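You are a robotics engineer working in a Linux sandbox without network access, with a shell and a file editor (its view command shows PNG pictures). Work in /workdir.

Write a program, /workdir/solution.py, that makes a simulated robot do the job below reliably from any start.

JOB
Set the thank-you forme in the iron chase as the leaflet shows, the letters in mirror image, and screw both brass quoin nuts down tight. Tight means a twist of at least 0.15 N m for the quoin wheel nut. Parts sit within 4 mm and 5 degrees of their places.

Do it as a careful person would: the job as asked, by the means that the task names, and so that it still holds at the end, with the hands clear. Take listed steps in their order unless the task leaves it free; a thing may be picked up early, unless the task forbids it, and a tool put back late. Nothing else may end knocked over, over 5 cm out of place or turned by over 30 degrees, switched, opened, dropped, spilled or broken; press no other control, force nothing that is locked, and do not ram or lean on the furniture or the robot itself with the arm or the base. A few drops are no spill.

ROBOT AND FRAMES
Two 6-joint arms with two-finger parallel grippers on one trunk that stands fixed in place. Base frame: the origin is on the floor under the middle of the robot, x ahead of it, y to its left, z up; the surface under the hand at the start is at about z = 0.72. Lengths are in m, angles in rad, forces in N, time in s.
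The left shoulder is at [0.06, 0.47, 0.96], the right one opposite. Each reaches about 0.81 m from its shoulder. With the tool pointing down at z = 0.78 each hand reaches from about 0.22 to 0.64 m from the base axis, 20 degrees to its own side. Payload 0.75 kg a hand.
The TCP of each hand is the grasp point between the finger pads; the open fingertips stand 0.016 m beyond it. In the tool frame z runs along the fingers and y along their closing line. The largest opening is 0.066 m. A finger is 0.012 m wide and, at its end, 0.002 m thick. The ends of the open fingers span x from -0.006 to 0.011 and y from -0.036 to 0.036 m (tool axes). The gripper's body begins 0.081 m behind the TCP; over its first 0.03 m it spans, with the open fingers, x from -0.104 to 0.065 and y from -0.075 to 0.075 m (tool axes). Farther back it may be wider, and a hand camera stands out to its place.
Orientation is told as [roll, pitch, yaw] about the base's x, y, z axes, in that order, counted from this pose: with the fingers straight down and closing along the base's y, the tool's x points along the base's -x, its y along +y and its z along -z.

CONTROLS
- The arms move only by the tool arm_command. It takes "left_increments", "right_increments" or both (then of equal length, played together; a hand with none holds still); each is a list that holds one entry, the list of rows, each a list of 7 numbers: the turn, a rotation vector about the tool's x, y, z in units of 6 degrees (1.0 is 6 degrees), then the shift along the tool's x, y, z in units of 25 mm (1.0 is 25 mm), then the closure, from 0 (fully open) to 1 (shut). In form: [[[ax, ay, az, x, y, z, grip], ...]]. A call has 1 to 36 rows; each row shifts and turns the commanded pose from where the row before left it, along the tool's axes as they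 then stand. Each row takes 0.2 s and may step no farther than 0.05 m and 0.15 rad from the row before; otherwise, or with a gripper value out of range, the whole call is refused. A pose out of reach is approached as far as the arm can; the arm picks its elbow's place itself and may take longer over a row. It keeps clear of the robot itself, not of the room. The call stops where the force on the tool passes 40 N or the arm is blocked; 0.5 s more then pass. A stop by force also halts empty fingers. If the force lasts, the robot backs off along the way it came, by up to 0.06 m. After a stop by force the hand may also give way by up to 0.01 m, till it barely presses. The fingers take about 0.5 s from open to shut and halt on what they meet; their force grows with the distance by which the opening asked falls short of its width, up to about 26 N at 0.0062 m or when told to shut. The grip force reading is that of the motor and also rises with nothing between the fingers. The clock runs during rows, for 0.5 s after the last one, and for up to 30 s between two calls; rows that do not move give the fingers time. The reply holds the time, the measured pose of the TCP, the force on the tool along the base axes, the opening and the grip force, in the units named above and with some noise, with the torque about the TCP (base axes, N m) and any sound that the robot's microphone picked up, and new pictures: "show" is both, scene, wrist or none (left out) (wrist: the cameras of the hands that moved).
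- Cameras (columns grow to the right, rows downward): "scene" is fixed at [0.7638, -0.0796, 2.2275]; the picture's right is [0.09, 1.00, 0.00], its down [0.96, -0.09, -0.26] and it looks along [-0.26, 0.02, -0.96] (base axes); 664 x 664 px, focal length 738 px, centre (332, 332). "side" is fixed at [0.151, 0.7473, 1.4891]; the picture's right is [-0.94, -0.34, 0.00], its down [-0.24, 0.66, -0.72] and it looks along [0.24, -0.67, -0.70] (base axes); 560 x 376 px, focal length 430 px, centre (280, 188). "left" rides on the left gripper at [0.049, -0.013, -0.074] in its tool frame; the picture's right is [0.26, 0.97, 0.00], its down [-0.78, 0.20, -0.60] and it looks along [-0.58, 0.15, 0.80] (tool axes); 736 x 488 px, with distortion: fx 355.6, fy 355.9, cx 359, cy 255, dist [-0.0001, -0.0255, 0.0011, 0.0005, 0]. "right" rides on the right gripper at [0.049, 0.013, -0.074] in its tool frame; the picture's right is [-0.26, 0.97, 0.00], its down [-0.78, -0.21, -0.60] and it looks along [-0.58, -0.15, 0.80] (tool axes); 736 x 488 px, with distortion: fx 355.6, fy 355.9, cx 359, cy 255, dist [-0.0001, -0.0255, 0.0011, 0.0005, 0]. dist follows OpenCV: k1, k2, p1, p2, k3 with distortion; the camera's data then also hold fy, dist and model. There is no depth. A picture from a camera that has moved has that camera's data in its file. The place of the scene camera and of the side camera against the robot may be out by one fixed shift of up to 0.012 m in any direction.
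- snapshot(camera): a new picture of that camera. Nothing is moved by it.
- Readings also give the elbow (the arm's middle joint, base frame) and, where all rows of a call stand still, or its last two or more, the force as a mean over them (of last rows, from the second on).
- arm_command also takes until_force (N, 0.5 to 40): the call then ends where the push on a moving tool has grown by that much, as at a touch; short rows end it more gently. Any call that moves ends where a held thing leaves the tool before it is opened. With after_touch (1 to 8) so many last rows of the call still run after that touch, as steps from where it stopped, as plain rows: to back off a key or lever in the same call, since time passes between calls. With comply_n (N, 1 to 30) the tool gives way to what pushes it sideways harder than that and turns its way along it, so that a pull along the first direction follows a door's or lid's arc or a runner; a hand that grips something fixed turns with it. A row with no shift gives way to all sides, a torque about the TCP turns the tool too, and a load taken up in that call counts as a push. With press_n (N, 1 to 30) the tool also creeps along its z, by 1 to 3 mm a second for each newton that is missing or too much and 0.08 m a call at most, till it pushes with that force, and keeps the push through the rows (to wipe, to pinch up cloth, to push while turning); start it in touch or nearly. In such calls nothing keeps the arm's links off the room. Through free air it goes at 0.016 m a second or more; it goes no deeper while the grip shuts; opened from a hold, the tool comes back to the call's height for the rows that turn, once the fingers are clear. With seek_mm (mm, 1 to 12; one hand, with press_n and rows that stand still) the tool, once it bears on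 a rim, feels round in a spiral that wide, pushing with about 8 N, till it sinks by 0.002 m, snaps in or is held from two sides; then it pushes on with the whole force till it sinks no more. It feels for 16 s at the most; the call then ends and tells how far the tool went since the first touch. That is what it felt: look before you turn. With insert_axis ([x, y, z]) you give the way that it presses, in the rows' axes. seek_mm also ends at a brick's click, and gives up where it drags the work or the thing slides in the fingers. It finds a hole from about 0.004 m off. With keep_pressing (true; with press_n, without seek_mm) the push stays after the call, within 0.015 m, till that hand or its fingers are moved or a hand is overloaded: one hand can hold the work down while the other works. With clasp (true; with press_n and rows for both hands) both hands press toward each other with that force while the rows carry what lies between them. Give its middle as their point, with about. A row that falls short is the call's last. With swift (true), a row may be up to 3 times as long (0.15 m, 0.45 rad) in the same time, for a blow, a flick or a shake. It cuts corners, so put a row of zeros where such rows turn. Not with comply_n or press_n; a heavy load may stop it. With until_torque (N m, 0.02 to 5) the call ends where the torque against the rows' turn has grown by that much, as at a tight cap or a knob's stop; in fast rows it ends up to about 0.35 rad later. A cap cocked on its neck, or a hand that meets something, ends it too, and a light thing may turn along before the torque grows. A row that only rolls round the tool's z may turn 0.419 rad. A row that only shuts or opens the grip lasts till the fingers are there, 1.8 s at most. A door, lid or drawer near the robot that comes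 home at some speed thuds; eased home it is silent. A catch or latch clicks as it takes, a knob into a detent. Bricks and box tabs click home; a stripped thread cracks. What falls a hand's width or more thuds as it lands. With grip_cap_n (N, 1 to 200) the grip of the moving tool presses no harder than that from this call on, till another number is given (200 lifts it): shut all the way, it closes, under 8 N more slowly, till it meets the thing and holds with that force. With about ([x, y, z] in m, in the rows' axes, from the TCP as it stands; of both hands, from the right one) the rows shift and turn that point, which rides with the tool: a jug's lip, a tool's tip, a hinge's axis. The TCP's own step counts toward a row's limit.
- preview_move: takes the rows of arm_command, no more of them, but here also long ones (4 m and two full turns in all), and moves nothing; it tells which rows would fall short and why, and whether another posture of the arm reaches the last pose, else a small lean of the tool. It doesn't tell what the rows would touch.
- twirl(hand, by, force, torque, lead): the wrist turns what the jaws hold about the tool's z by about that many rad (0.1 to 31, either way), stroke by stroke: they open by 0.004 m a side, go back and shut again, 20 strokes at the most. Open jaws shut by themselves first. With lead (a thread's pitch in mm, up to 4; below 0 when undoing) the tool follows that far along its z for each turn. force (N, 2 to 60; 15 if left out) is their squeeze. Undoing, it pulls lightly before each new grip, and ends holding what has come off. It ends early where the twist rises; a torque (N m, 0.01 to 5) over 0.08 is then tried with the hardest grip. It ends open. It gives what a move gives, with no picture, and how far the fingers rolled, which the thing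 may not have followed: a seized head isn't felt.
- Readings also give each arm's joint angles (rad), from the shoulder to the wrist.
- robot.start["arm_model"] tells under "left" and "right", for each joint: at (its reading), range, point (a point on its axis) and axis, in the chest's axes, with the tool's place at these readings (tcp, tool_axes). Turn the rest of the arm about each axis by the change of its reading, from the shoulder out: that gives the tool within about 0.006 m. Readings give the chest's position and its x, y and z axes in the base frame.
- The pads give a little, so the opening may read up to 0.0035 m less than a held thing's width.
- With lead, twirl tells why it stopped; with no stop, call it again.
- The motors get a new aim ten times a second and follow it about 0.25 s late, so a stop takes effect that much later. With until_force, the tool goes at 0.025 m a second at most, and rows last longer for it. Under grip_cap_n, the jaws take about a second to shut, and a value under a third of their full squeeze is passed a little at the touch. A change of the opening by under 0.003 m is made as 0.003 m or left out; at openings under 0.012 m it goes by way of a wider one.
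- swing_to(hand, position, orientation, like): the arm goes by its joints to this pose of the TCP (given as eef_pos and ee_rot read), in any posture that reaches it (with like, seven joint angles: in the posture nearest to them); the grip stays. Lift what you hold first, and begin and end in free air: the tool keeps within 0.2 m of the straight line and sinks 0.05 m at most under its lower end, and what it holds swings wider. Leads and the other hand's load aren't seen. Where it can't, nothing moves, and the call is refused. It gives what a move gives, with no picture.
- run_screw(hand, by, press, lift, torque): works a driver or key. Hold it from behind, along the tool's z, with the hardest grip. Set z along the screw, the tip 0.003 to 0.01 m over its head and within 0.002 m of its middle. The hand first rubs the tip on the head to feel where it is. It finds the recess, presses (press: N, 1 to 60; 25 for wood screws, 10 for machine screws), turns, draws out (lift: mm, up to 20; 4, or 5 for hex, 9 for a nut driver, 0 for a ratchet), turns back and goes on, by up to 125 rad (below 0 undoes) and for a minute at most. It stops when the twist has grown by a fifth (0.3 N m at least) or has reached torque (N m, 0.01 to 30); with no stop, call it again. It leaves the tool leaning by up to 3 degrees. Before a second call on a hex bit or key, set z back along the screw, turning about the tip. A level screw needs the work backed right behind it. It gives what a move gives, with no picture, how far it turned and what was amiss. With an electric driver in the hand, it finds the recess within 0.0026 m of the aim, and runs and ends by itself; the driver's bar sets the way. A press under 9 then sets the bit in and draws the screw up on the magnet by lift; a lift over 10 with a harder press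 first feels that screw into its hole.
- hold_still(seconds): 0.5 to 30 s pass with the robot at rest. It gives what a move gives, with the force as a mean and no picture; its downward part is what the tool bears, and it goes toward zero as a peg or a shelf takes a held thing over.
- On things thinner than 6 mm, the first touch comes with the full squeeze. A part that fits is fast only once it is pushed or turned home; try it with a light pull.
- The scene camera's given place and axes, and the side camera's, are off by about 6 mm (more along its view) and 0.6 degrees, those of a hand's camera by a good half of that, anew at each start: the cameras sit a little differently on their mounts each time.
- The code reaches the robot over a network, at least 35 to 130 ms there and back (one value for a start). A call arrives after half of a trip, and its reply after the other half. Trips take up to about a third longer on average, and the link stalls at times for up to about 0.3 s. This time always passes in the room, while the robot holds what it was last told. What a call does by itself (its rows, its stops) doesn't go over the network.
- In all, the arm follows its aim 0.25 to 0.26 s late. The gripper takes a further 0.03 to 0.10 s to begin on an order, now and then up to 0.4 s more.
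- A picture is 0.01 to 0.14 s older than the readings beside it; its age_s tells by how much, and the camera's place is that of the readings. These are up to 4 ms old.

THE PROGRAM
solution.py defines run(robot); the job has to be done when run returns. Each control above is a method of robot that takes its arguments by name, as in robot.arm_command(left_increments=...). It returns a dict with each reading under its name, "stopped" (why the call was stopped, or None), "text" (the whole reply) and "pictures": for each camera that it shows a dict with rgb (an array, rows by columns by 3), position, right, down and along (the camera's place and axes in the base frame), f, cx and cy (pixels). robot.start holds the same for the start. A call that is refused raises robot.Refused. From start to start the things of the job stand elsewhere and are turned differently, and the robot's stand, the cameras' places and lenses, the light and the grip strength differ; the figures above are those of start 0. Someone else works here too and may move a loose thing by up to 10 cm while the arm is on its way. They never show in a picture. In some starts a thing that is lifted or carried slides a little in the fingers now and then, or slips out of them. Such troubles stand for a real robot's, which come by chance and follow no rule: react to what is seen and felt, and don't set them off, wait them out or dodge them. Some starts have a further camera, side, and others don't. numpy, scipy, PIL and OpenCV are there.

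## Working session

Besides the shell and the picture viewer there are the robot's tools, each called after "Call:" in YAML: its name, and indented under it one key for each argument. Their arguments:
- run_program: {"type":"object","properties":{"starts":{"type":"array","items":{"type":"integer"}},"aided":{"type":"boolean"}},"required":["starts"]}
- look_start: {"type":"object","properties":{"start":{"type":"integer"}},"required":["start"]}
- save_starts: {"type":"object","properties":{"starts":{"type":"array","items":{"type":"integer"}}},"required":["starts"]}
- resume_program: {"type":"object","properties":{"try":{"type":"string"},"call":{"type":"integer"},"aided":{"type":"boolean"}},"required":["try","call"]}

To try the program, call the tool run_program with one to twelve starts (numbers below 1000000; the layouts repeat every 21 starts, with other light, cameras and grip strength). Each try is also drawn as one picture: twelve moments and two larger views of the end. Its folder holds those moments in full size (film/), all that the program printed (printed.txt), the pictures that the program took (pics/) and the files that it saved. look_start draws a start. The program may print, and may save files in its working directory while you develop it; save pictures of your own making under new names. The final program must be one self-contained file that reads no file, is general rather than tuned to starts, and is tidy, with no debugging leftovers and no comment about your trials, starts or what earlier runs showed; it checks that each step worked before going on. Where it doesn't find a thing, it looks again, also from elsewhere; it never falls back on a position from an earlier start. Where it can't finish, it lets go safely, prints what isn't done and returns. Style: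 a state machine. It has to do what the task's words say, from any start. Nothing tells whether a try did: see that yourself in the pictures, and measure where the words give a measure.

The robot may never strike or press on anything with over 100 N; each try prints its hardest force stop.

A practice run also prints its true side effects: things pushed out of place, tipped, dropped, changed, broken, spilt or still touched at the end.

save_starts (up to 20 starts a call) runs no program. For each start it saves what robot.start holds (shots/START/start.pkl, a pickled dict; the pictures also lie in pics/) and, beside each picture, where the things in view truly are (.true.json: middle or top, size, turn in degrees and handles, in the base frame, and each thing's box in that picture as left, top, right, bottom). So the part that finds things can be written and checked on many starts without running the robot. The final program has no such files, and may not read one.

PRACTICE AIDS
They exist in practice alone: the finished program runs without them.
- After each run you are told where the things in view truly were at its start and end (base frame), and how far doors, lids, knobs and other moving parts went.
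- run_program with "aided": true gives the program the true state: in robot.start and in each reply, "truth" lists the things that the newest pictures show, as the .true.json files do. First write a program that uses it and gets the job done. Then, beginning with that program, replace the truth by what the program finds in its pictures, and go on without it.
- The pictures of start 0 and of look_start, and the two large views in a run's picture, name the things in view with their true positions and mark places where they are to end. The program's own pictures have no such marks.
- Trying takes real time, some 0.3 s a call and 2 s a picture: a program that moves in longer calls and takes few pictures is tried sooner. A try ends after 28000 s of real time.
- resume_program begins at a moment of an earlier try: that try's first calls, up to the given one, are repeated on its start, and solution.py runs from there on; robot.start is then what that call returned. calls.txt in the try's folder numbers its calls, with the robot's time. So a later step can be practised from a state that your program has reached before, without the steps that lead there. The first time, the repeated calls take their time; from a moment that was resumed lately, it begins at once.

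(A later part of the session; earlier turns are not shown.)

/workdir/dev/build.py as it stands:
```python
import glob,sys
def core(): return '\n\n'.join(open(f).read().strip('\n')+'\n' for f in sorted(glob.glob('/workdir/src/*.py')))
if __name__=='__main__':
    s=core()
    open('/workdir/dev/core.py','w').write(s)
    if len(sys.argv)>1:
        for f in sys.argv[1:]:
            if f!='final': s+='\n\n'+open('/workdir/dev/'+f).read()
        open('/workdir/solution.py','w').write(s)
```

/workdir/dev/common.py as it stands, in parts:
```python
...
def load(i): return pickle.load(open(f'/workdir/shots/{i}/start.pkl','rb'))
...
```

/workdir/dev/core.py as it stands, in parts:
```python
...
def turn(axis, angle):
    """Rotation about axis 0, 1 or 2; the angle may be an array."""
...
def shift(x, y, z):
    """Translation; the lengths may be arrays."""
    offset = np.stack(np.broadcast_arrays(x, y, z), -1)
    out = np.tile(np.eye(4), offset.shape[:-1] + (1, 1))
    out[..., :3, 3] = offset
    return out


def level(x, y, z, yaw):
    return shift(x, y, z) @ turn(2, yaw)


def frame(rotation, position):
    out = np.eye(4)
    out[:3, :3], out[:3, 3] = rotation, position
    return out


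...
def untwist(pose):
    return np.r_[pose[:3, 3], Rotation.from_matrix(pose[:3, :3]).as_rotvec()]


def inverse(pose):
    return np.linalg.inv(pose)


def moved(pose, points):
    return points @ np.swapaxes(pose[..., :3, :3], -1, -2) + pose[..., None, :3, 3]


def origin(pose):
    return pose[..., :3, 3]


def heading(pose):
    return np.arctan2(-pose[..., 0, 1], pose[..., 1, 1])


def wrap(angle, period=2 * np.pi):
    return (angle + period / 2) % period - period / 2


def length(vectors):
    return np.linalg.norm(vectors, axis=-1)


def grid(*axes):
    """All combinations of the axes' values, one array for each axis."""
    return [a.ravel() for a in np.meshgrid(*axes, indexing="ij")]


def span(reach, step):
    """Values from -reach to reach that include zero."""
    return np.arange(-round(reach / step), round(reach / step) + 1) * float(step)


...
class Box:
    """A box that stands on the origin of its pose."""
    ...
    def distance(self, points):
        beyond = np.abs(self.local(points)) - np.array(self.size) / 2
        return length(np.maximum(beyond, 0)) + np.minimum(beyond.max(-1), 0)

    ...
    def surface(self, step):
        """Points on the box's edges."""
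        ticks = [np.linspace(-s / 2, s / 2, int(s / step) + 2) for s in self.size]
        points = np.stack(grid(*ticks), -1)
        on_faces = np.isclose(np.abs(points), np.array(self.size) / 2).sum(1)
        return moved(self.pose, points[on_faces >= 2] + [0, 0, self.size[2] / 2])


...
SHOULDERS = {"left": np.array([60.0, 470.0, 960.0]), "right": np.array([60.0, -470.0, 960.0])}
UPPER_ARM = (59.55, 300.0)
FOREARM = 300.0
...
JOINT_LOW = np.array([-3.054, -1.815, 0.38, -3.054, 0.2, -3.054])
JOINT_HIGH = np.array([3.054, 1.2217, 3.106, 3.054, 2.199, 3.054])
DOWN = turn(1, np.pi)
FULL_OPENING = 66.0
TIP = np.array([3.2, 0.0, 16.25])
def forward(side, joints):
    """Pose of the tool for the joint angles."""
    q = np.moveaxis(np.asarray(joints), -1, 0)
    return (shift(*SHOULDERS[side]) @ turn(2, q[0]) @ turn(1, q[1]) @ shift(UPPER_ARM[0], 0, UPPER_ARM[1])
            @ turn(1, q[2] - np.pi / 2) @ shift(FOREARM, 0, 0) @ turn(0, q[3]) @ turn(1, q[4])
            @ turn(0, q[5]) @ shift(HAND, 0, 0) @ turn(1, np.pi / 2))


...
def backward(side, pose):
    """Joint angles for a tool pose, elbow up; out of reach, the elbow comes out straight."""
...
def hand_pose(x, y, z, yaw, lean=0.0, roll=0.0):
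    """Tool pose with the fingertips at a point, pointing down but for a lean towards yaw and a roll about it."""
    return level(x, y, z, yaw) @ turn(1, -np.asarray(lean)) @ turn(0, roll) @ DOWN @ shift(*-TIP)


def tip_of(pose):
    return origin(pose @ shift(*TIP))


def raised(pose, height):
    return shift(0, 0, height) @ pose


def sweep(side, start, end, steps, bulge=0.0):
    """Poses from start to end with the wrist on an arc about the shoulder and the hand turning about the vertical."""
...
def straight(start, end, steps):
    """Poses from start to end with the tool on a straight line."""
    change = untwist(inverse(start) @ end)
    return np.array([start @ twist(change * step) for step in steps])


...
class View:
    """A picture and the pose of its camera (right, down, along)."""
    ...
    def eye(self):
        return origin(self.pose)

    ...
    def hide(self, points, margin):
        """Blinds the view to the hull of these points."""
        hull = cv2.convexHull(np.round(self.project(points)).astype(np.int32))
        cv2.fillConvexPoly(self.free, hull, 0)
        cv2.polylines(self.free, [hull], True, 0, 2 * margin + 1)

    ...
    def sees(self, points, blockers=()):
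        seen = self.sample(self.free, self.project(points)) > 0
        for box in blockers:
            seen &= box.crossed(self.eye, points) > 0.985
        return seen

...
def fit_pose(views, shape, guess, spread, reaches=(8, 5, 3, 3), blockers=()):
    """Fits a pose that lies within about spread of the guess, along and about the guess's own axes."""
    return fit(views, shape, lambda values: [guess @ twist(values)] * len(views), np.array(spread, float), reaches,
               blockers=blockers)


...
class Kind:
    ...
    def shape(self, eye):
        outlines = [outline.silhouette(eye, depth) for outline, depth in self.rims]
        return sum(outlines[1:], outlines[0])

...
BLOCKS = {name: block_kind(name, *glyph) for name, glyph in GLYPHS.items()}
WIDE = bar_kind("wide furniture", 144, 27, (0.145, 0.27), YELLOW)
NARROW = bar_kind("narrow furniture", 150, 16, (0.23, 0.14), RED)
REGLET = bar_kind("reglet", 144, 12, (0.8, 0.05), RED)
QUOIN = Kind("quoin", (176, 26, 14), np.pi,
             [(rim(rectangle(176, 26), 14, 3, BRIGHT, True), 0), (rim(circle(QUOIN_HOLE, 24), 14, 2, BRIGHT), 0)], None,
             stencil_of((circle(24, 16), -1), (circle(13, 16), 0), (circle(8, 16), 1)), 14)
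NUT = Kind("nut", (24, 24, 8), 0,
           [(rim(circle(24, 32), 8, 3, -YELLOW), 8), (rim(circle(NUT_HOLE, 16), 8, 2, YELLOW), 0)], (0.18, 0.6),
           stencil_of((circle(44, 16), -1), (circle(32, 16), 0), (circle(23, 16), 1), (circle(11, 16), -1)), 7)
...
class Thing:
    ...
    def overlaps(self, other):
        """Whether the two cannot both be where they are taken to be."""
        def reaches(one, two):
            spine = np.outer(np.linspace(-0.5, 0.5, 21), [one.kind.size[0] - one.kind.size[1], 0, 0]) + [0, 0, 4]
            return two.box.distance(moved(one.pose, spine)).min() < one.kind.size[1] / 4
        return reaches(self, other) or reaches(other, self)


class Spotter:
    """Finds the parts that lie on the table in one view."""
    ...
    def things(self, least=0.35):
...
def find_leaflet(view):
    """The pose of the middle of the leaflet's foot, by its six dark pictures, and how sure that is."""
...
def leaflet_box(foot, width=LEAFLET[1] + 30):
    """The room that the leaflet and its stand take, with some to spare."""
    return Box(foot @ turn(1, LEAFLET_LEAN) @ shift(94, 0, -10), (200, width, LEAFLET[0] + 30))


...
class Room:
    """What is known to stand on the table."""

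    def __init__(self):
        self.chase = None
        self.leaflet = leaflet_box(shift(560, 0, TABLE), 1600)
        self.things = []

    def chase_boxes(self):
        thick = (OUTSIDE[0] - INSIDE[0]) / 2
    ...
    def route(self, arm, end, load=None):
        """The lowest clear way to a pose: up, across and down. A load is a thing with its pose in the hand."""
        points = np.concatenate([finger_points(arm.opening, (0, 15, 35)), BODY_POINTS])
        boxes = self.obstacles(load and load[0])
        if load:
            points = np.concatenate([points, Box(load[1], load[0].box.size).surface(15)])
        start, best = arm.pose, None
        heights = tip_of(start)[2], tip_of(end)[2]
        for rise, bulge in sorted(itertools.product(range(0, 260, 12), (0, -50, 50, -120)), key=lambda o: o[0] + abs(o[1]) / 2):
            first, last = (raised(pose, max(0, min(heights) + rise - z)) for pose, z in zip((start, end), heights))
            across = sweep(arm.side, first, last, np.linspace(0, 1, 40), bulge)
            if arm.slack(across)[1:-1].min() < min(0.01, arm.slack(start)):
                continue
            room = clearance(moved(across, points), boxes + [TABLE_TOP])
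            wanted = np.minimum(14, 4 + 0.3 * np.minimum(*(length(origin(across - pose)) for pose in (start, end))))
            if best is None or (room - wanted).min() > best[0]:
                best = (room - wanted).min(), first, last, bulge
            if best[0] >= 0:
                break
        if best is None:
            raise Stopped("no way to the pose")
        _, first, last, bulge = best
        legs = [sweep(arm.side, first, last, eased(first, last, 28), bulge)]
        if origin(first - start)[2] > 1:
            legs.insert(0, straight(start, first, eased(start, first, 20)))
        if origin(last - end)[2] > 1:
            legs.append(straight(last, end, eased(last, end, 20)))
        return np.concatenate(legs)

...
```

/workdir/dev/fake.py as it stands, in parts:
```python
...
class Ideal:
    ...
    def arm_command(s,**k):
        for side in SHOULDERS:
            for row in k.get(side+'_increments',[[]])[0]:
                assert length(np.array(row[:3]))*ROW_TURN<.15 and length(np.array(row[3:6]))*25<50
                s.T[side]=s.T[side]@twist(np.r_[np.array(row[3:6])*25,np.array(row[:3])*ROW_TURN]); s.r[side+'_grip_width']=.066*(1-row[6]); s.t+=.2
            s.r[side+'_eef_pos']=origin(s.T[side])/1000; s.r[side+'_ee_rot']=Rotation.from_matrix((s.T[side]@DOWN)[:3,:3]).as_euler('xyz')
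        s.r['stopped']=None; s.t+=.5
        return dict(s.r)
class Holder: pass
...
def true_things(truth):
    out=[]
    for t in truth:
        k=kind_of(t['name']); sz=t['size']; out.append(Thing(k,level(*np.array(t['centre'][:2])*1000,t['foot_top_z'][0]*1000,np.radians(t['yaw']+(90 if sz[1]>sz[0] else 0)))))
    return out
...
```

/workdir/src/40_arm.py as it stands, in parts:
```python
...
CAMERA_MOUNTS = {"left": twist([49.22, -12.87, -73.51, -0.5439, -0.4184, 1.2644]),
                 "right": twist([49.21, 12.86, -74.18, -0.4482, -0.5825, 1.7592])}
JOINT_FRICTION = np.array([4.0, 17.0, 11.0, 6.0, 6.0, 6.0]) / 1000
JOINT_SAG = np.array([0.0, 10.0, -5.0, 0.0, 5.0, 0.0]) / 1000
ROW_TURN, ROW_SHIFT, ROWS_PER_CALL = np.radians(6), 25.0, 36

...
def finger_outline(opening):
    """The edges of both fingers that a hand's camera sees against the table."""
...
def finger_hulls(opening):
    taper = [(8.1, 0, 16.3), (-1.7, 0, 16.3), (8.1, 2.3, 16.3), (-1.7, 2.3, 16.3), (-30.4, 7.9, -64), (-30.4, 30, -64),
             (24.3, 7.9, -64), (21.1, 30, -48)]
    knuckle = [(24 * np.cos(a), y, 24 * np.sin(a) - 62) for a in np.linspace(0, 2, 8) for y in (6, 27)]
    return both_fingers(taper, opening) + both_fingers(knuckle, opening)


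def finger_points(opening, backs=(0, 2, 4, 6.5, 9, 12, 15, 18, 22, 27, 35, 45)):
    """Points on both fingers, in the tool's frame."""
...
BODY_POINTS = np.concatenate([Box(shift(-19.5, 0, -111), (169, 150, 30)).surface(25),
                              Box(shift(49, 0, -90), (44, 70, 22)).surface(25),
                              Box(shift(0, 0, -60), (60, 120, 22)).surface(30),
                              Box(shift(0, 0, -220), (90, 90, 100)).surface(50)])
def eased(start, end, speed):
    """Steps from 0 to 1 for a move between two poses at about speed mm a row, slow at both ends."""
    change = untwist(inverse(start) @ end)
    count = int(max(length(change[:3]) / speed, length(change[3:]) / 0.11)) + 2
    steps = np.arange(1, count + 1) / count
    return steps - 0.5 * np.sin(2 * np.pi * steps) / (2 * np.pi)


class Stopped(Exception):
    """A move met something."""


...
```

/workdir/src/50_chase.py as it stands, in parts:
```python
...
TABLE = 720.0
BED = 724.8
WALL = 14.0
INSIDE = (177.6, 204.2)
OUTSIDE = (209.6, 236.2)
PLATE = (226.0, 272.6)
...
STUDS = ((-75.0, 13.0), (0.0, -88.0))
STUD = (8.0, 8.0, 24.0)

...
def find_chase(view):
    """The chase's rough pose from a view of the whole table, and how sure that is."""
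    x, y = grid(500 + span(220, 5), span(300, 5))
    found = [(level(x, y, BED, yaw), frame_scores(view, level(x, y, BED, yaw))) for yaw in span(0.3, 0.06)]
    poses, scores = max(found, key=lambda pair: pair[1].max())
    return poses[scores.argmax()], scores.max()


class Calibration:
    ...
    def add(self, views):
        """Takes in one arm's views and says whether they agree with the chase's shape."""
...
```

```bash
cd /workdir; python - <<'EOF'
f='src/40_arm.py'
s=open(f).read()
s=s.replace('''JOINT_FRICTION = np.array([4.0, 17.0, 11.0, 6.0, 6.0, 6.0]) / 1000
JOINT_SAG = np.array([0.0, 10.0, -5.0, 0.0, 5.0, 0.0]) / 1000
''','''# By how much each joint trails its aim: a fixed part, and a part for each unit of weight on it.
JOINT_SAG = np.array([[0.0, -5.4, 0.0, 0.0, 0.0, 0.0], [0.0, 6.3, 8.0, 26.0, 26.0, 0.0]]) / 1000
JOINT_FRICTION = np.array([[2.2, 1.1, 2.0, 2.5, 3.5, 2.8], [0.0, 5.7, 6.0, 0.0, 0.0, 0.0]]) / 1000
''')
i=s.index('class Stopped')
s=s[:i]+'''def weight_on(joints):
    """How hard the arm's own weight bears on each joint."""
    def height(q):
        elbow = (UPPER_ARM[1] * np.cos(q[..., 1]) - UPPER_ARM[0] * np.sin(q[..., 1])) / FOREARM
        return 2 * elbow + np.cos(q[..., 1] + q[..., 2]) + 0.3 * forward("left", q)[..., 2, 2]

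    return (height(joints[..., None, :] + 1e-4 * np.eye(6)) - height(joints)[..., None]) / 1e-4


class Setback(Exception):
    """A step did not work out."""


class Arm:
    """One arm. Its poses are true ones: the readings, corrected by what its camera has shown.

    The errors hold in every posture; the drift is what is left of them just where the arm is.
    """

    def __init__(self, robot, side):
        self.robot, self.side = robot, side
        self.errors, self.drift = np.zeros(8), np.eye(4)
        self.mount = CAMERA_MOUNTS[side]
        self.trim = np.zeros((2, 6))
        self.read(robot.start)
        self.aim, self.asked_opening = self.reading, self.opening
        self.blank = None
        self.load, self.in_hand = None, None
        self.parked = False

    def read(self, reply):
        self.reply = reply
        rotation = Rotation.from_euler("xyz", reply[self.side + "_ee_rot"]).as_matrix() @ DOWN[:3, :3]
        self.reading = frame(rotation, np.array(reply[self.side + "_eef_pos"]) * 1000)
        self.joints = backward(self.side, self.reading)
        self.opening = reply[self.side + "_grip_width"] * 1000
        self.force = np.array(reply.get(self.side + "_mean force", reply[self.side + "_contact_force"]))

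    @property
    def pose(self):
        return self.drift @ forward(self.side, self.joints + self.errors[:6])

    def joints_for(self, poses):
        return backward(self.side, inverse(self.drift) @ poses) - self.errors[:6]

    def camera(self, joints, errors):
        """The camera's pose for errors in the six joints and in its own tilt about the fingertips."""
        tilt = shift(*TIP) @ turn(0, errors[..., 6]) @ turn(1, errors[..., 7]) @ shift(*-TIP)
        return forward(self.side, joints + errors[..., :6]) @ tilt @ self.mount

    def slack(self, poses):
        """How far the joints stay from their limits in these poses."""
        joints = self.joints_for(poses)
        return np.minimum(joints - JOINT_LOW, JOINT_HIGH - joints).min(-1)

    def lead(self, joints, ways):
        """How far the aims must lie beyond these joint angles, for joints that go up (1), down (-1) or stay (0)."""
        weight = weight_on(joints)
        return (JOINT_SAG[0] + JOINT_SAG[1] * weight + ways * (JOINT_FRICTION[0] + JOINT_FRICTION[1] * np.abs(weight))
                + self.trim.mean(0) + ways * (self.trim[1] - self.trim[0]) / 2)

    def anchor(self):
        """Makes the pose that the rows count from a known one."""
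        aim = forward(self.side, self.joints + self.lead(self.joints, 0))
        self.read(self.robot.swing_to(hand=self.side, position=(origin(aim) / 1000).tolist(),
                                      orientation=Rotation.from_matrix((aim @ DOWN)[:3, :3]).as_euler("xyz").tolist(),
                                      like=list(self.reply[self.side + "_joint angles"])))
        self.aim = aim

    def send(self, aims, **options):
        """Plays joint aims, one row each, with more rows wherever a step would be too long."""
        rows, last = [], backward(self.side, self.aim)
        for aim in np.clip(aims, JOINT_LOW + 0.002, JOINT_HIGH - 0.002):
            step = untwist(inverse(self.aim) @ forward(self.side, aim))
            count = int(max(length(step[:3]) / 45, length(step[3:]) / 0.135)) + 1
            for pose in forward(self.side, np.linspace(last, aim, count + 1)[1:]):
                step = untwist(inverse(self.aim) @ pose)
                rows.append([*(step[3:] / ROW_TURN).tolist(), *(step[:3] / ROW_SHIFT).tolist(),
                             float(np.clip(1 - self.asked_opening / FULL_OPENING, 0, 1))])
                self.aim = pose
            last = aim
        for first in range(0, len(rows), ROWS_PER_CALL):
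            final = first + ROWS_PER_CALL >= len(rows)
            self.read(self.robot.arm_command(**{self.side + "_increments": [rows[first:first + ROWS_PER_CALL]]},
                                             **(options if final else {})))
            if self.reply["stopped"]:
                self.aim = self.reading
                raise Setback(self.reply["stopped"])

    def stay(self, rows=1, **options):
        self.send(np.tile(backward(self.side, self.aim), (rows, 1)), **options)

    def follow(self, poses, free=True, rest=0, **options):
        """Runs along the poses, each joint's aim leading by its friction. Moves through free air trim that lead."""
        path = np.vstack([self.joints, self.joints_for(poses)])
        pace = np.diff(path, axis=0) * min(len(poses), 8)
        ways = np.sign(pace) * (np.abs(pace) > 0.0012)
        aims = np.vstack([path[0] + self.lead(path[0], ways[0]), path[1:] + self.lead(path[1:], ways)])
        self.send(np.vstack([aims] + [aims[-1]] * rest), **options)
        if free:
            left = np.clip(path[-1] - self.joints, -0.006, 0.006)
            self.trim = np.clip(self.trim + 0.3 * left * [ways[-1] < 0, ways[-1] > 0], -0.012, 0.012)

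    def glide(self, end, speed=10, **options):
        self.follow(straight(self.pose, end, eased(self.pose, end, speed)), **options)

    def miss(self, target):
        """How far the fingertips are from a pose, with its turn counted at 100 mm."""
        return max(length(tip_of(self.pose) - tip_of(target)), 100 * length(untwist(inverse(self.pose) @ target)[3:]))

    def settle(self, target, within, tries=5):
        for _ in range(tries):
            if self.miss(target) > within:
                self.follow(target[None])

    def grip(self, opening):
        self.asked_opening = opening
        self.stay(3)

    def picture(self):
        self.stay(show="wrist")
        return self.reply["pictures"][self.side]

    def view_of(self, picture):
        view = View(picture, self.drift @ self.camera(self.joints, self.errors))
        view.arm, view.joints = self, self.joints
        for hull in finger_hulls(self.opening):
            view.hide(moved(self.pose, hull), 4)
        return view

    def look(self):
        return self.view_of(self.picture())

    def find_mount(self, picture):
        """Finds the camera's place on the hand from a picture of the open fingers."""
        nominal = CAMERA_MOUNTS[self.side]
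        outline = finger_outline(self.opening).placed(inverse(nominal))
        found = fit_pose([View(picture, np.eye(4))], lambda eye: outline, np.eye(4),
                         [3, 3, 3, 0.003, 0.003, 0.003], (40, 30, 20, 12, 8, 5, 3, 3))
        if found.share > 0.75:
            self.mount = nominal @ inverse(found.pose)
        self.blank = self.view_of(picture)
        self.blank.pose = self.mount
        return found.share > 0.75
'''
open(f,'w').write(s)
EOF
cat > src/70_room.py <<'EOF'
# ------------------------------------------------- the room and ways through it

TABLE_TOP = Box(shift(500, 0, TABLE - 50), (2000, 2000, 50))
STAND = [Box(shift(-20, 0, TABLE), (400, 1400, 82))] + [Box(shift(x, y, TABLE), (150, 150, 300))
                                                       for x, y, _ in SHOULDERS.values()]
JOINT_MARGIN = 0.035


def clearance(points, boxes, most=40.0):
    """The least distance of each set of points (last but one axis) from the boxes, up to most."""
    least = np.full(points.shape[:-2], float(most))
    middles = (points.min(-2) + points.max(-2)) / 2
    radii = length(points.max(-2) - middles)
    for box in boxes:
        near = box.distance(middles.reshape(-1, 3)).reshape(radii.shape) - radii < least
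        if near.any():
            least[near] = np.minimum(least[near], box.distance(points[near]).min(-1))
    return least


class Room:
    """What is known to stand on the table."""

    def __init__(self):
        self.chase = None
        self.leaflet = leaflet_box(shift(560, 0, TABLE), 1600)
        self.loose = []
        self.placed = {}

    def walls(self):
        thick = (OUTSIDE[0] - INSIDE[0]) / 2
        x, y = (np.array(INSIDE) + thick) / 2
        return ([Box(self.chase @ shift(side * x, 0, 0), (thick, OUTSIDE[1], WALL)) for side in (1, -1)]
                + [Box(self.chase @ shift(0, side * y, 0), (OUTSIDE[0], thick, WALL)) for side in (1, -1)])

    def studs(self):
        return [Box(self.chase @ shift(*stud, 0), STUD) for stud in STUDS]

    def bed(self):
        return Box(raised(self.chase, TABLE - BED), (*PLATE, BED - TABLE))

    def boxes(self, *left_out):
        return [thing.box for thing in self.loose + list(self.placed.values()) if thing not in left_out]

    def obstacles(self, *left_out):
        return STAND + [self.leaflet] + ([] if self.chase is None else self.walls() + self.studs()) + self.boxes(*left_out)

    def forget(self, thing):
        self.loose = [other for other in self.loose if other is not thing]
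        self.placed = {slot: other for slot, other in self.placed.items() if other is not thing}

    def spot(self, view):
        """Brings the loose things up to date with a view; gives its spotter and what it found."""
        spotter = Spotter(view, STAND + [self.leaflet, Box(self.bed().pose, (*PLATE, 20))])
        found = [new for new in spotter.things() if not any(
            old.kind is not new.kind and old.score > new.score + 0.1 and old.overlaps(new) for old in self.loose)]
        self.loose = found + [old for old in self.loose if not any(old.overlaps(new) for new in found)]
        return spotter, found

    def route(self, arm, end):
        """The lowest clear way to a pose: up, across and down."""
        points = np.concatenate([finger_points(max(arm.opening, arm.asked_opening), (0, 15, 35)), BODY_POINTS])
        if arm.load:
            points = np.concatenate([points, Box(arm.in_hand, arm.load.kind.size).surface(12)])
        boxes = self.obstacles(arm.load) + [TABLE_TOP]
        start, best = arm.pose, None
        heights = tip_of(start)[2], tip_of(end)[2]
        detours = sorted(itertools.product(range(0, 260, 12), (0, -50, 50, -120)), key=lambda way: way[0] + abs(way[1]) / 3)
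        for rise, bulge in detours:
            first, last = (raised(pose, max(0, min(heights) + rise - z)) for pose, z in zip((start, end), heights))
            across = sweep(arm.side, first, last, np.linspace(0, 1, 40), bulge)
            if arm.slack(across)[1:-1].min() < min(0.01, arm.slack(start)):
                continue
            wanted = np.minimum(10, 3 + 0.25 * np.minimum(*(length(origin(across - pose)) for pose in (start, end))))
            spare = (clearance(moved(across, points), boxes, 12) - wanted).min()
            if best is None or spare > best[0] + 0.5:
                best = spare, first, last, bulge
            if spare >= 0:
                break
        if best is None:
            raise Setback("no way to the pose")
        _, first, last, bulge = best
        legs = [sweep(arm.side, first, last, eased(first, last, 22 if arm.load else 30), bulge)]
        if origin(first - start)[2] > 1:
            legs.insert(0, straight(start, first, eased(start, first, 20)))
        if origin(last - end)[2] > 1:
            legs.append(straight(last, end, eased(last, end, 20)))
        return np.concatenate(legs)

    def viewpoint(self, arm, sights, distance, facing=None, slant=0.0):
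        """A pose from which the arm's camera has these points in clear view, from about that slant.

        Facing tells how far the hand is turned from pointing away from its shoulder; left out, it turns little.
        """
        target = sights.mean(0)
        away = np.arctan2(*(target - SHOULDERS[arm.side])[1::-1])
        turns = span(2.4, 0.3) if facing is None else facing + span(0.25, 0.25)
        yaw, lean, roll, far = grid(away + turns, span(0.9, 0.1), span(0.6, 0.15), [1.0, 1.2, 1.5])
        poses = hand_pose(0, 0, 0, yaw, lean, roll)
        camera = poses @ arm.mount
        ray = camera[:, :3, :3] @ [0, -0.34, 0.94]
        poses[:, :3, 3] += target - ray * (distance * far)[:, None] - origin(camera)
        cost = (np.arccos(-ray[:, 2]) - slant) ** 2 + 0.3 * roll ** 2 + 0.5 * (far - 1)
        cost += 0.02 * wrap(yaw - heading(arm.pose)) ** 2 * (facing is None)
        poses, cost = (values[arm.slack(poses) > 0.08] for values in (poses, cost))
        cost += 1 - arm.blank.sees(moved(inverse(poses), sights)).mean(1)
        points = np.concatenate([finger_points(FULL_OPENING, (0, 35)), BODY_POINTS])
        for pose in poses[np.argsort(cost)[:300]]:
            placed = moved(pose, points)
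            if placed[:, 2].min() > TABLE + 45 and clearance(placed[None], self.obstacles())[0] > 18:
                return pose
        return None
EOF
cat > src/75_forme.py <<'EOF'
# --------------------------------------------------------------- the forme

@dataclass(eq=False)
class Slot:
    """A part's place in the chase's frame, with the forme pushed into the far left corner."""
    kind: Kind
    pose: np.ndarray


def forme():
    """The slots in the leaflet's order."""
    far, left = np.array(INSIDE) / 2
    side_x, x = far - NARROW.size[0] / 2, far
    slots = [Slot(NARROW, shift(side_x, left - NARROW.size[1] / 2, 0))]
    rows = [[WIDE], [BLOCKS[name] for name in "KNAHT"], [REGLET], [BLOCKS[name] for name in ("heart", *"UOY", "heart")],
            [WIDE]]
    for row in rows:
        y = left - NARROW.size[1]
        for kind in row:
            upright = kind.name in BLOCKS
            deep, wide = kind.size[:2] if upright else kind.size[1::-1]
            slots.append(Slot(kind, level(x - deep / 2, y - wide / 2, 0, 0 if upright else np.pi / 2)))
            y -= wide
        x -= deep
    slots.append(Slot(NARROW, shift(side_x, y - NARROW.size[1] / 2, 0)))
    slots += [Slot(QUOIN, level(*stud, 0, yaw)) for stud, yaw in zip(STUDS, (np.pi / 2, 0))]
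    return slots + [Slot(NUT, shift(*stud, WALL)) for stud in STUDS]
EOF
cat > src/80_plans.py <<'EOF'
# ---------------------------------------------------------------- planning

HOVER = 40.0
RELEASE = 3.5
APPROACH = 12.0
LOW_FINGERS = (0, 3, 6, 9, 13, 17, 22)
GAPS = np.array([3, 5, 7, 9, 12, 16, 21, 27, 36, 48, 62, 80.0])
PUSH_ROOM = 16.5
STAGING_COST = 5.0
NUT_STROKE = 1.0


@dataclass
class Grips:
    """Poses of the hand in a part's frame, with the width between the fingers and a cost for each."""
    poses: np.ndarray
    widths: np.ndarray
    costs: np.ndarray

    def __getitem__(self, keep):
        return Grips(self.poses[keep], self.widths[keep], self.costs[keep])

    def clearance(self, parts, extra, boxes):
        """How far the hand, so much wider open, stays from the boxes with each grip on a part at its pose."""
        hands, least = parts @ self.poses, np.zeros(len(self.poses))
        for width in np.unique(self.widths):
            these = self.widths == width
            least[these] = clearance(moved(hands[these], finger_points(width + extra, LOW_FINGERS)), boxes, 6)
        return np.minimum(least, clearance(moved(hands, BODY_POINTS), boxes + [TABLE_TOP], 14) - 8)


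def grips_for(kind):
    long, wide, _ = kind.size
    if kind is NUT:
        offsets, heights, yaws = [0], [1.5], np.arange(12) * np.pi / 6
    elif kind is QUOIN:
        offsets, heights, yaws = [0], [6.5], [0, np.pi]
    elif kind.name in BLOCKS:
        offsets, heights, yaws = [0], [8, 12], np.arange(4) * np.pi / 2
    else:
        offsets, heights, yaws = np.array([-1, -0.8, -0.4, 0, 0.4, 0.8, 1]) * (long / 2 - 8), [5, 7], [0, np.pi]
    offset, height, yaw, lean = grid(offsets, heights, yaws, span(0.66, 0.11))
    ahead = 4 * np.tan(lean)
    lowest = np.maximum(height, 1.5 + 5 * np.abs(np.sin(lean)))
    poses = hand_pose(offset + ahead * np.cos(yaw), ahead * np.sin(yaw), lowest, yaw, lean)
    costs = 10 * lean ** 2 + (offset / 38) ** 2 + 0.3 * (height - heights[0]) + 0.3 * (lean < 0)
    return Grips(poses, np.where(np.abs(np.sin(yaw)) > 0.9, long, wide), costs)


def reaches(arm, hands, margin=JOINT_MARGIN):
    return (arm.slack(hands) > margin) & (arm.slack(raised(hands, HOVER)) > margin)


def twins(thing):
    """The poses in which the thing looks as it does."""
    return [thing.pose, thing.pose @ turn(2, np.pi)] if thing.kind.period == np.pi else [thing.pose]


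def set_downs(room, slot, thing):
    """Where a part may be let go on its way into a slot, with a cost for each pose.

    Type and furniture go down a little way off, to leave room for the fingers, and are pushed home afterwards.
    """
    goal = room.chase @ slot.pose
    if slot.kind is QUOIN:
        return raised(goal, 8.5)[None], np.zeros(1)
    if slot.kind is NUT:
        return goal @ shift(0, 0, 4) @ turn(2, np.arange(18) * np.pi / 9), np.zeros(18)
    x, y, yaw = grid(GAPS, GAPS, span(0.06 if slot.kind.size[0] > 100 else 0, 0.03))
    poses = shift(-x, -y, 0) @ slot.pose @ turn(2, yaw)
    points = moved(poses, Box(np.eye(4), slot.kind.size).surface(4))
    low, high = points.min(1)[:, :2], moved(slot.pose, Box(np.eye(4), slot.kind.size).surface(50)).max(0)[:2]
    usable = (low + np.array(INSIDE) / 2 > PUSH_ROOM - 100 * np.abs(yaw)[:, None]).all(1)
    for stud in STUDS:
        passing = moved(shift(-x, -y, 0) @ slot.pose, Box(np.eye(4), slot.kind.size).surface(50)).min(1)[:, :2]
        usable &= ~((passing < np.add(stud, 5)) & (high > np.subtract(stud, 5))).all(1)
    spare = clearance(moved(room.chase, points), room.obstacles(thing), 5)
    usable &= spare > 1.8
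    costs = 0.08 * (x + y) + 0.0007 * (x ** 2 + y ** 2) + 10 * np.abs(yaw) + 0.6 * np.maximum(0, 3.5 - spare) ** 2
    return (room.chase @ poses)[usable], costs[usable]


def placing_costs(room, arms, slot, thing, grips, margin=JOINT_MARGIN):
    """The set-downs, and what it costs each arm (first axis) to reach each (second) with each grip (third)."""
    poses, costs = set_downs(room, slot, thing)
    hands = poses[:, None] @ grips.poses
    able = np.array([reaches(arm, hands, margin) for arm in arms])
    if slot.kind is NUT:
        able &= [reaches(arm, (poses @ turn(2, -NUT_STROKE))[:, None] @ grips.poses, margin) for arm in arms]
    total = np.full(able.shape, np.inf)
    for index in np.argsort(costs):
        worth = (able[:, index] & (costs[index] < total.min(1))).any(0)
        if worth.any():
            others = room.obstacles(thing)
            spare = grips[worth].clearance(poses[index], RELEASE, others)
            cost = np.where(spare > 0.2, costs[index] + 0.4 * np.maximum(0, 2.5 - spare) ** 2, np.inf)
            total[:, index, worth] = np.where(able[:, index, worth], cost, np.inf)
    return poses, total


def staging_spots(room, thing):
    """Free poses on the table between the arms, with a cost for each."""
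    x, y, yaw = grid(np.arange(215, 440, 16), span(280, 20), np.arange(0, max(thing.kind.period, 0.1) - 0.01, np.pi / 8))
    poses = level(x, y, TABLE, yaw)
    spare = clearance(moved(poses, Box(np.eye(4), thing.kind.size).surface(12)), room.obstacles(thing) + [room.bed()], 35)
    return poses[spare > 12], ((35 - spare) / 15)[spare > 12] ** 2


@dataclass
class Transfer:
    """One arm's pick of a thing, and the pose that it is taken to: a set-down, or a staging spot for another pick."""
    arm: Arm
    grip: np.ndarray
    width: float
    target: np.ndarray
    staged: bool


def plan_transfer(room, arms, slot, thing):
    grips, options = grips_for(thing.kind), []
    poses, placing = placing_costs(room, arms, slot, thing, grips)
    spots, spot_costs = staging_spots(room, thing)
    onward = 60 + length(origin(spots)[:, :2] - (280, 0)) / 20
    at_spots = [reaches(arm, spots[:, None] @ grips.poses) for arm in arms]
    for able, costs in zip(at_spots, placing.min(1, initial=np.inf) + grips.costs):
        onward = np.minimum(onward, np.where(able, costs, np.inf).min(1))
    for pose, (index, arm) in itertools.product(twins(thing), enumerate(arms)):
        spare = grips.clearance(pose, APPROACH, room.obstacles(thing))
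        picking = np.where(reaches(arm, pose @ grips.poses) & (spare > 0.5), grips.costs + 0.1 * (6 - spare) ** 2, np.inf)
        turned = inverse(thing.pose) @ pose
        for targets, costs, staged in ((poses, placing[index] + picking, False), (spots, np.where(
                at_spots[index], (spot_costs + onward + STAGING_COST)[:, None] + picking, np.inf), True)):
            for best in np.argsort(costs, axis=None)[:40]:
                target, grip = np.unravel_index(best, costs.shape)
                if not staged or grips[[grip]].clearance(targets[target], APPROACH, room.obstacles(thing))[0] > 2:
                    options.append((costs[target, grip], Transfer(arm, turned @ grips.poses[grip], grips.widths[grip],
                                                                  targets[target] @ turned, staged)))
                    break
    cost, transfer = min(options, key=lambda option: option[0], default=(np.inf, None))
    if cost == np.inf:
        raise Setback("no way to take it")
    return transfer


@dataclass
class Push:
    arm: Arm
    opening: float
    start: np.ndarray
    end: np.ndarray


def plan_push(room, arms, thing, goal, axis, beyond):
    """A stroke of the fingertips that drives a thing along an axis of the chase, towards its goal and so far beyond."""
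    way = room.chase @ turn(2, axis * np.pi / 2)
    corners, home = (moved(inverse(way) @ pose, Box(np.eye(4), thing.kind.size).surface(50)) for pose in (thing.pose, goal))
    face, middle, top = corners[:, 0].min(), corners[:, 1].mean(), min(thing.kind.size[2], 20)
    breadth, best = np.ptp(home[:, 1]), (np.inf, None)
    for opening in {0, max(0, min(breadth - 24, 24)), max(0, min(breadth - 24, 56))}:
        spin, lean, roll, low, run_up, aside = grid(np.arange(0, 4, 2 if opening else 1) * np.pi / 2, span(0.72, 0.12),
                                                    span(0.6, 0.1), [4, 7.5], [5, 2.5], span(20 * (opening > 30), 20))
        hands = turn(0, roll) @ turn(1, -lean) @ turn(2, spin) @ DOWN @ shift(*-TIP)
        points = moved(hands, finger_points(opening, np.arange(0, 26, 1.5)))
        rise = low - points[..., 2].min(1)
        ahead = np.where(points[..., 2] + rise[:, None] < top, points[..., 0], -99)
        front = ahead.max(1)
        touching = ahead > front[:, None] - 0.6
        sides = [pick(np.where(touching, points[..., 1], np.nan), axis=1) for pick in (np.nanmin, np.nanmax)]
        spread = np.minimum(sides[1] - sides[0], breadth)
        overhang = front - points[:, ahead.shape[1] // 2 * np.array([[0], [1]]) + np.arange(10), 0].max((1, 2))
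        stop = np.minimum(home[:, 0].min(), face + 14 + 2 * spread)
        start, arrive = (way @ shift(x - front, middle + aside - (sides[0] + sides[1]) / 2, rise) @ hands
                         for x in (face - run_up, stop))
        end = way @ shift(beyond * (stop == home[:, 0].min()), 0, 0) @ inverse(way) @ arrive
        costs = (5 * (lean ** 2 + roll ** 2) + 6 * (overhang / (top - low)) ** 2 - np.sqrt(spread) / 2 + 0.2 * low
                 - 0.5 * run_up + 0.05 * np.abs(aside) + np.where((opening > 0) & (spread < opening), np.inf, 0))
        fingers, others = finger_points(opening, LOW_FINGERS), room.obstacles(thing)
        for arm in arms:
            usable = reaches(arm, start) & (arm.slack(end) > JOINT_MARGIN) & (costs < best[0] + 2)
            if not usable.any():
                continue
            first, last = start[usable], arrive[usable]
            spare = np.minimum.reduce([clearance(moved(first, fingers), others, 5)] + [
                clearance(moved(hand, fingers), others, 3) + 2.5 for hand in ((first + last) / 2, last)] + [
                clearance(moved(hand, BODY_POINTS), others + [TABLE_TOP], 14) - 8 for hand in (first, last)])
            total = np.where(spare > 0.8, costs[usable] + 0.25 * np.maximum(0, 3.5 - spare) ** 2, np.inf)
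            total += 1.5 * arm.parked + 0.1 * wrap(heading(first) - heading(arm.pose)) ** 2
            if total.min() < best[0]:
                best = total.min(), Push(arm, opening, first[total.argmin()], end[usable][total.argmin()])
    return best[1]
EOF
sed -i 's/a.find_mount(\[r.start\[.pictures.\]\[s\]\])/a.find_mount(r.start["pictures"][s])/' dev/fake.py; sed -i 's/STUD = (8.0, 8.0, 24.0)/STUD = (8.0, 8.0, 22.0)/' src/50_chase.py; cd dev; python build.py
cat > t21.py <<'EOF'
from fake import *
from common import load
import json,time,sys,glob
np.set_printoptions(precision=1,suppress=True,linewidth=200)
def setup(i):
    r=Holder(); r.start=load(i); arms=[Arm(r,s) for s in SHOULDERS]; v=View(r.start['pictures']['scene']); room=Room(); room.chase=find_chase(v)[0]; room.leaflet=leaflet_box(find_leaflet(v)[0])
    T=json.load(open(glob.glob(f'/workdir/shots/{i}/pics/*scene.true.json')[0])); T=T if isinstance(T,list) else [x for x in T.values() if isinstance(x,list)][0]
    room.loose=true_things(T); return room,arms
def tilt(P): return round(np.degrees(np.arccos(-P[2,2])))
def dry(i):
    room,arms=setup(i); t0=time.time(); out=[f'{i} {origin(room.chase)[:2]}']
    for slot in forme():
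        c=[t for t in room.loose if t.kind is slot.kind]
        thing=c[0] if c else Thing(slot.kind,level(450,330 if slot.kind.size[0]<100 else -640,720,.3)); s=slot.kind.name[:3]+':'
        try:
          for k in range(4):
            p=plan_transfer(room,arms,slot,thing); s+=f'{p.arm.side[0]}{tilt(p.grip)}'+(f'o{abs(tip_of(p.grip)[0]):.0f}' if abs(tip_of(p.grip)[0])>9 else ''); thing.pose=p.target
            for a in arms: a.parked=a is not p.arm
            if not p.staged: break
            s+='>'
        except Setback: s+='FAIL'
        goal=room.chase@slot.pose; room.forget(thing); room.placed[slot]=thing
        if slot.kind not in (QUOIN,NUT) and 'FAIL' not in s:
            d=origin(inverse(room.chase)@goal-inverse(room.chase)@thing.pose); s+=f'({d[0]:.0f},{d[1]:.0f})'
            for ax in np.argsort(-d[:2]):
                q=plan_push(room,arms,thing,goal,ax,3); s+='NONE' if q is None else f'{q.arm.side[0]}{tilt(q.start)}'; thing.pose=room.chase@shift(*(d*np.eye(3)[ax]))@inverse(room.chase)@thing.pose
        thing.pose=goal; out.append(s)
    return ' '.join(out)+f' {time.time()-t0:.0f}s'
if __name__=='__main__':
    from multiprocessing import Pool
    for s in Pool(2).imap(dry,map(int,sys.argv[1:])): print(s,flush=True)
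EOF
export OMP_NUM_THREADS=1 OPENBLAS_NUM_THREADS=1; timeout 550 python t21.py 0 19
```

```text
0 [500. -65.] nar:r25o25(5,12)r21r15 wid:r25o24(12,7)r21r9 K:l32(27,9)l22r22 N:l0>r25(12,5)r15r18 A:l0>r13(5,16)r9r14 H:l0>r6(12,5)r7r7 T:l0>r0(9,3)r7r7 reg:r6(16,3)r14r15 hea:l13(12,3)l14r13 U:r6(9,3)r7r7 O:r32(3,16)r7r7 Y:l0>r0(9,3)r7r7 hea:l0>r0(9,3)r7r18 wid:r0o64(3,21)r0r7 nar:r0o54(5,7)r7r7 quo:r0 quo:r0 nut:l19 nut:l0>r0 75s
19 [545. -20.] nar:r0>l13o26(3,12)l24l7 wid:r25o62(48,9)r32r30 K:l25(36,12)l22NONE N:l38(36,3)l27r39 A:l0>r32(27,27)r23r32 H:l0>r32(5,16)r22r23 T:r25(3,16)r22r18 reg:r19o50(16,5)r30r13 hea:l19(12,3)l14r35 U:l25(12,5)l15r27 O:r25(5,16)r18r18 Y:l0>r6(16,27)r9r14 hea:l0>r13(9,3)r7r18 wid:r0o64(3,21)r0r21 nar:r0o54(5,7)r9r7 quo:r0>l0>l0>l0> quo:r6 nut:l13 nut:l0>r6 63s
```

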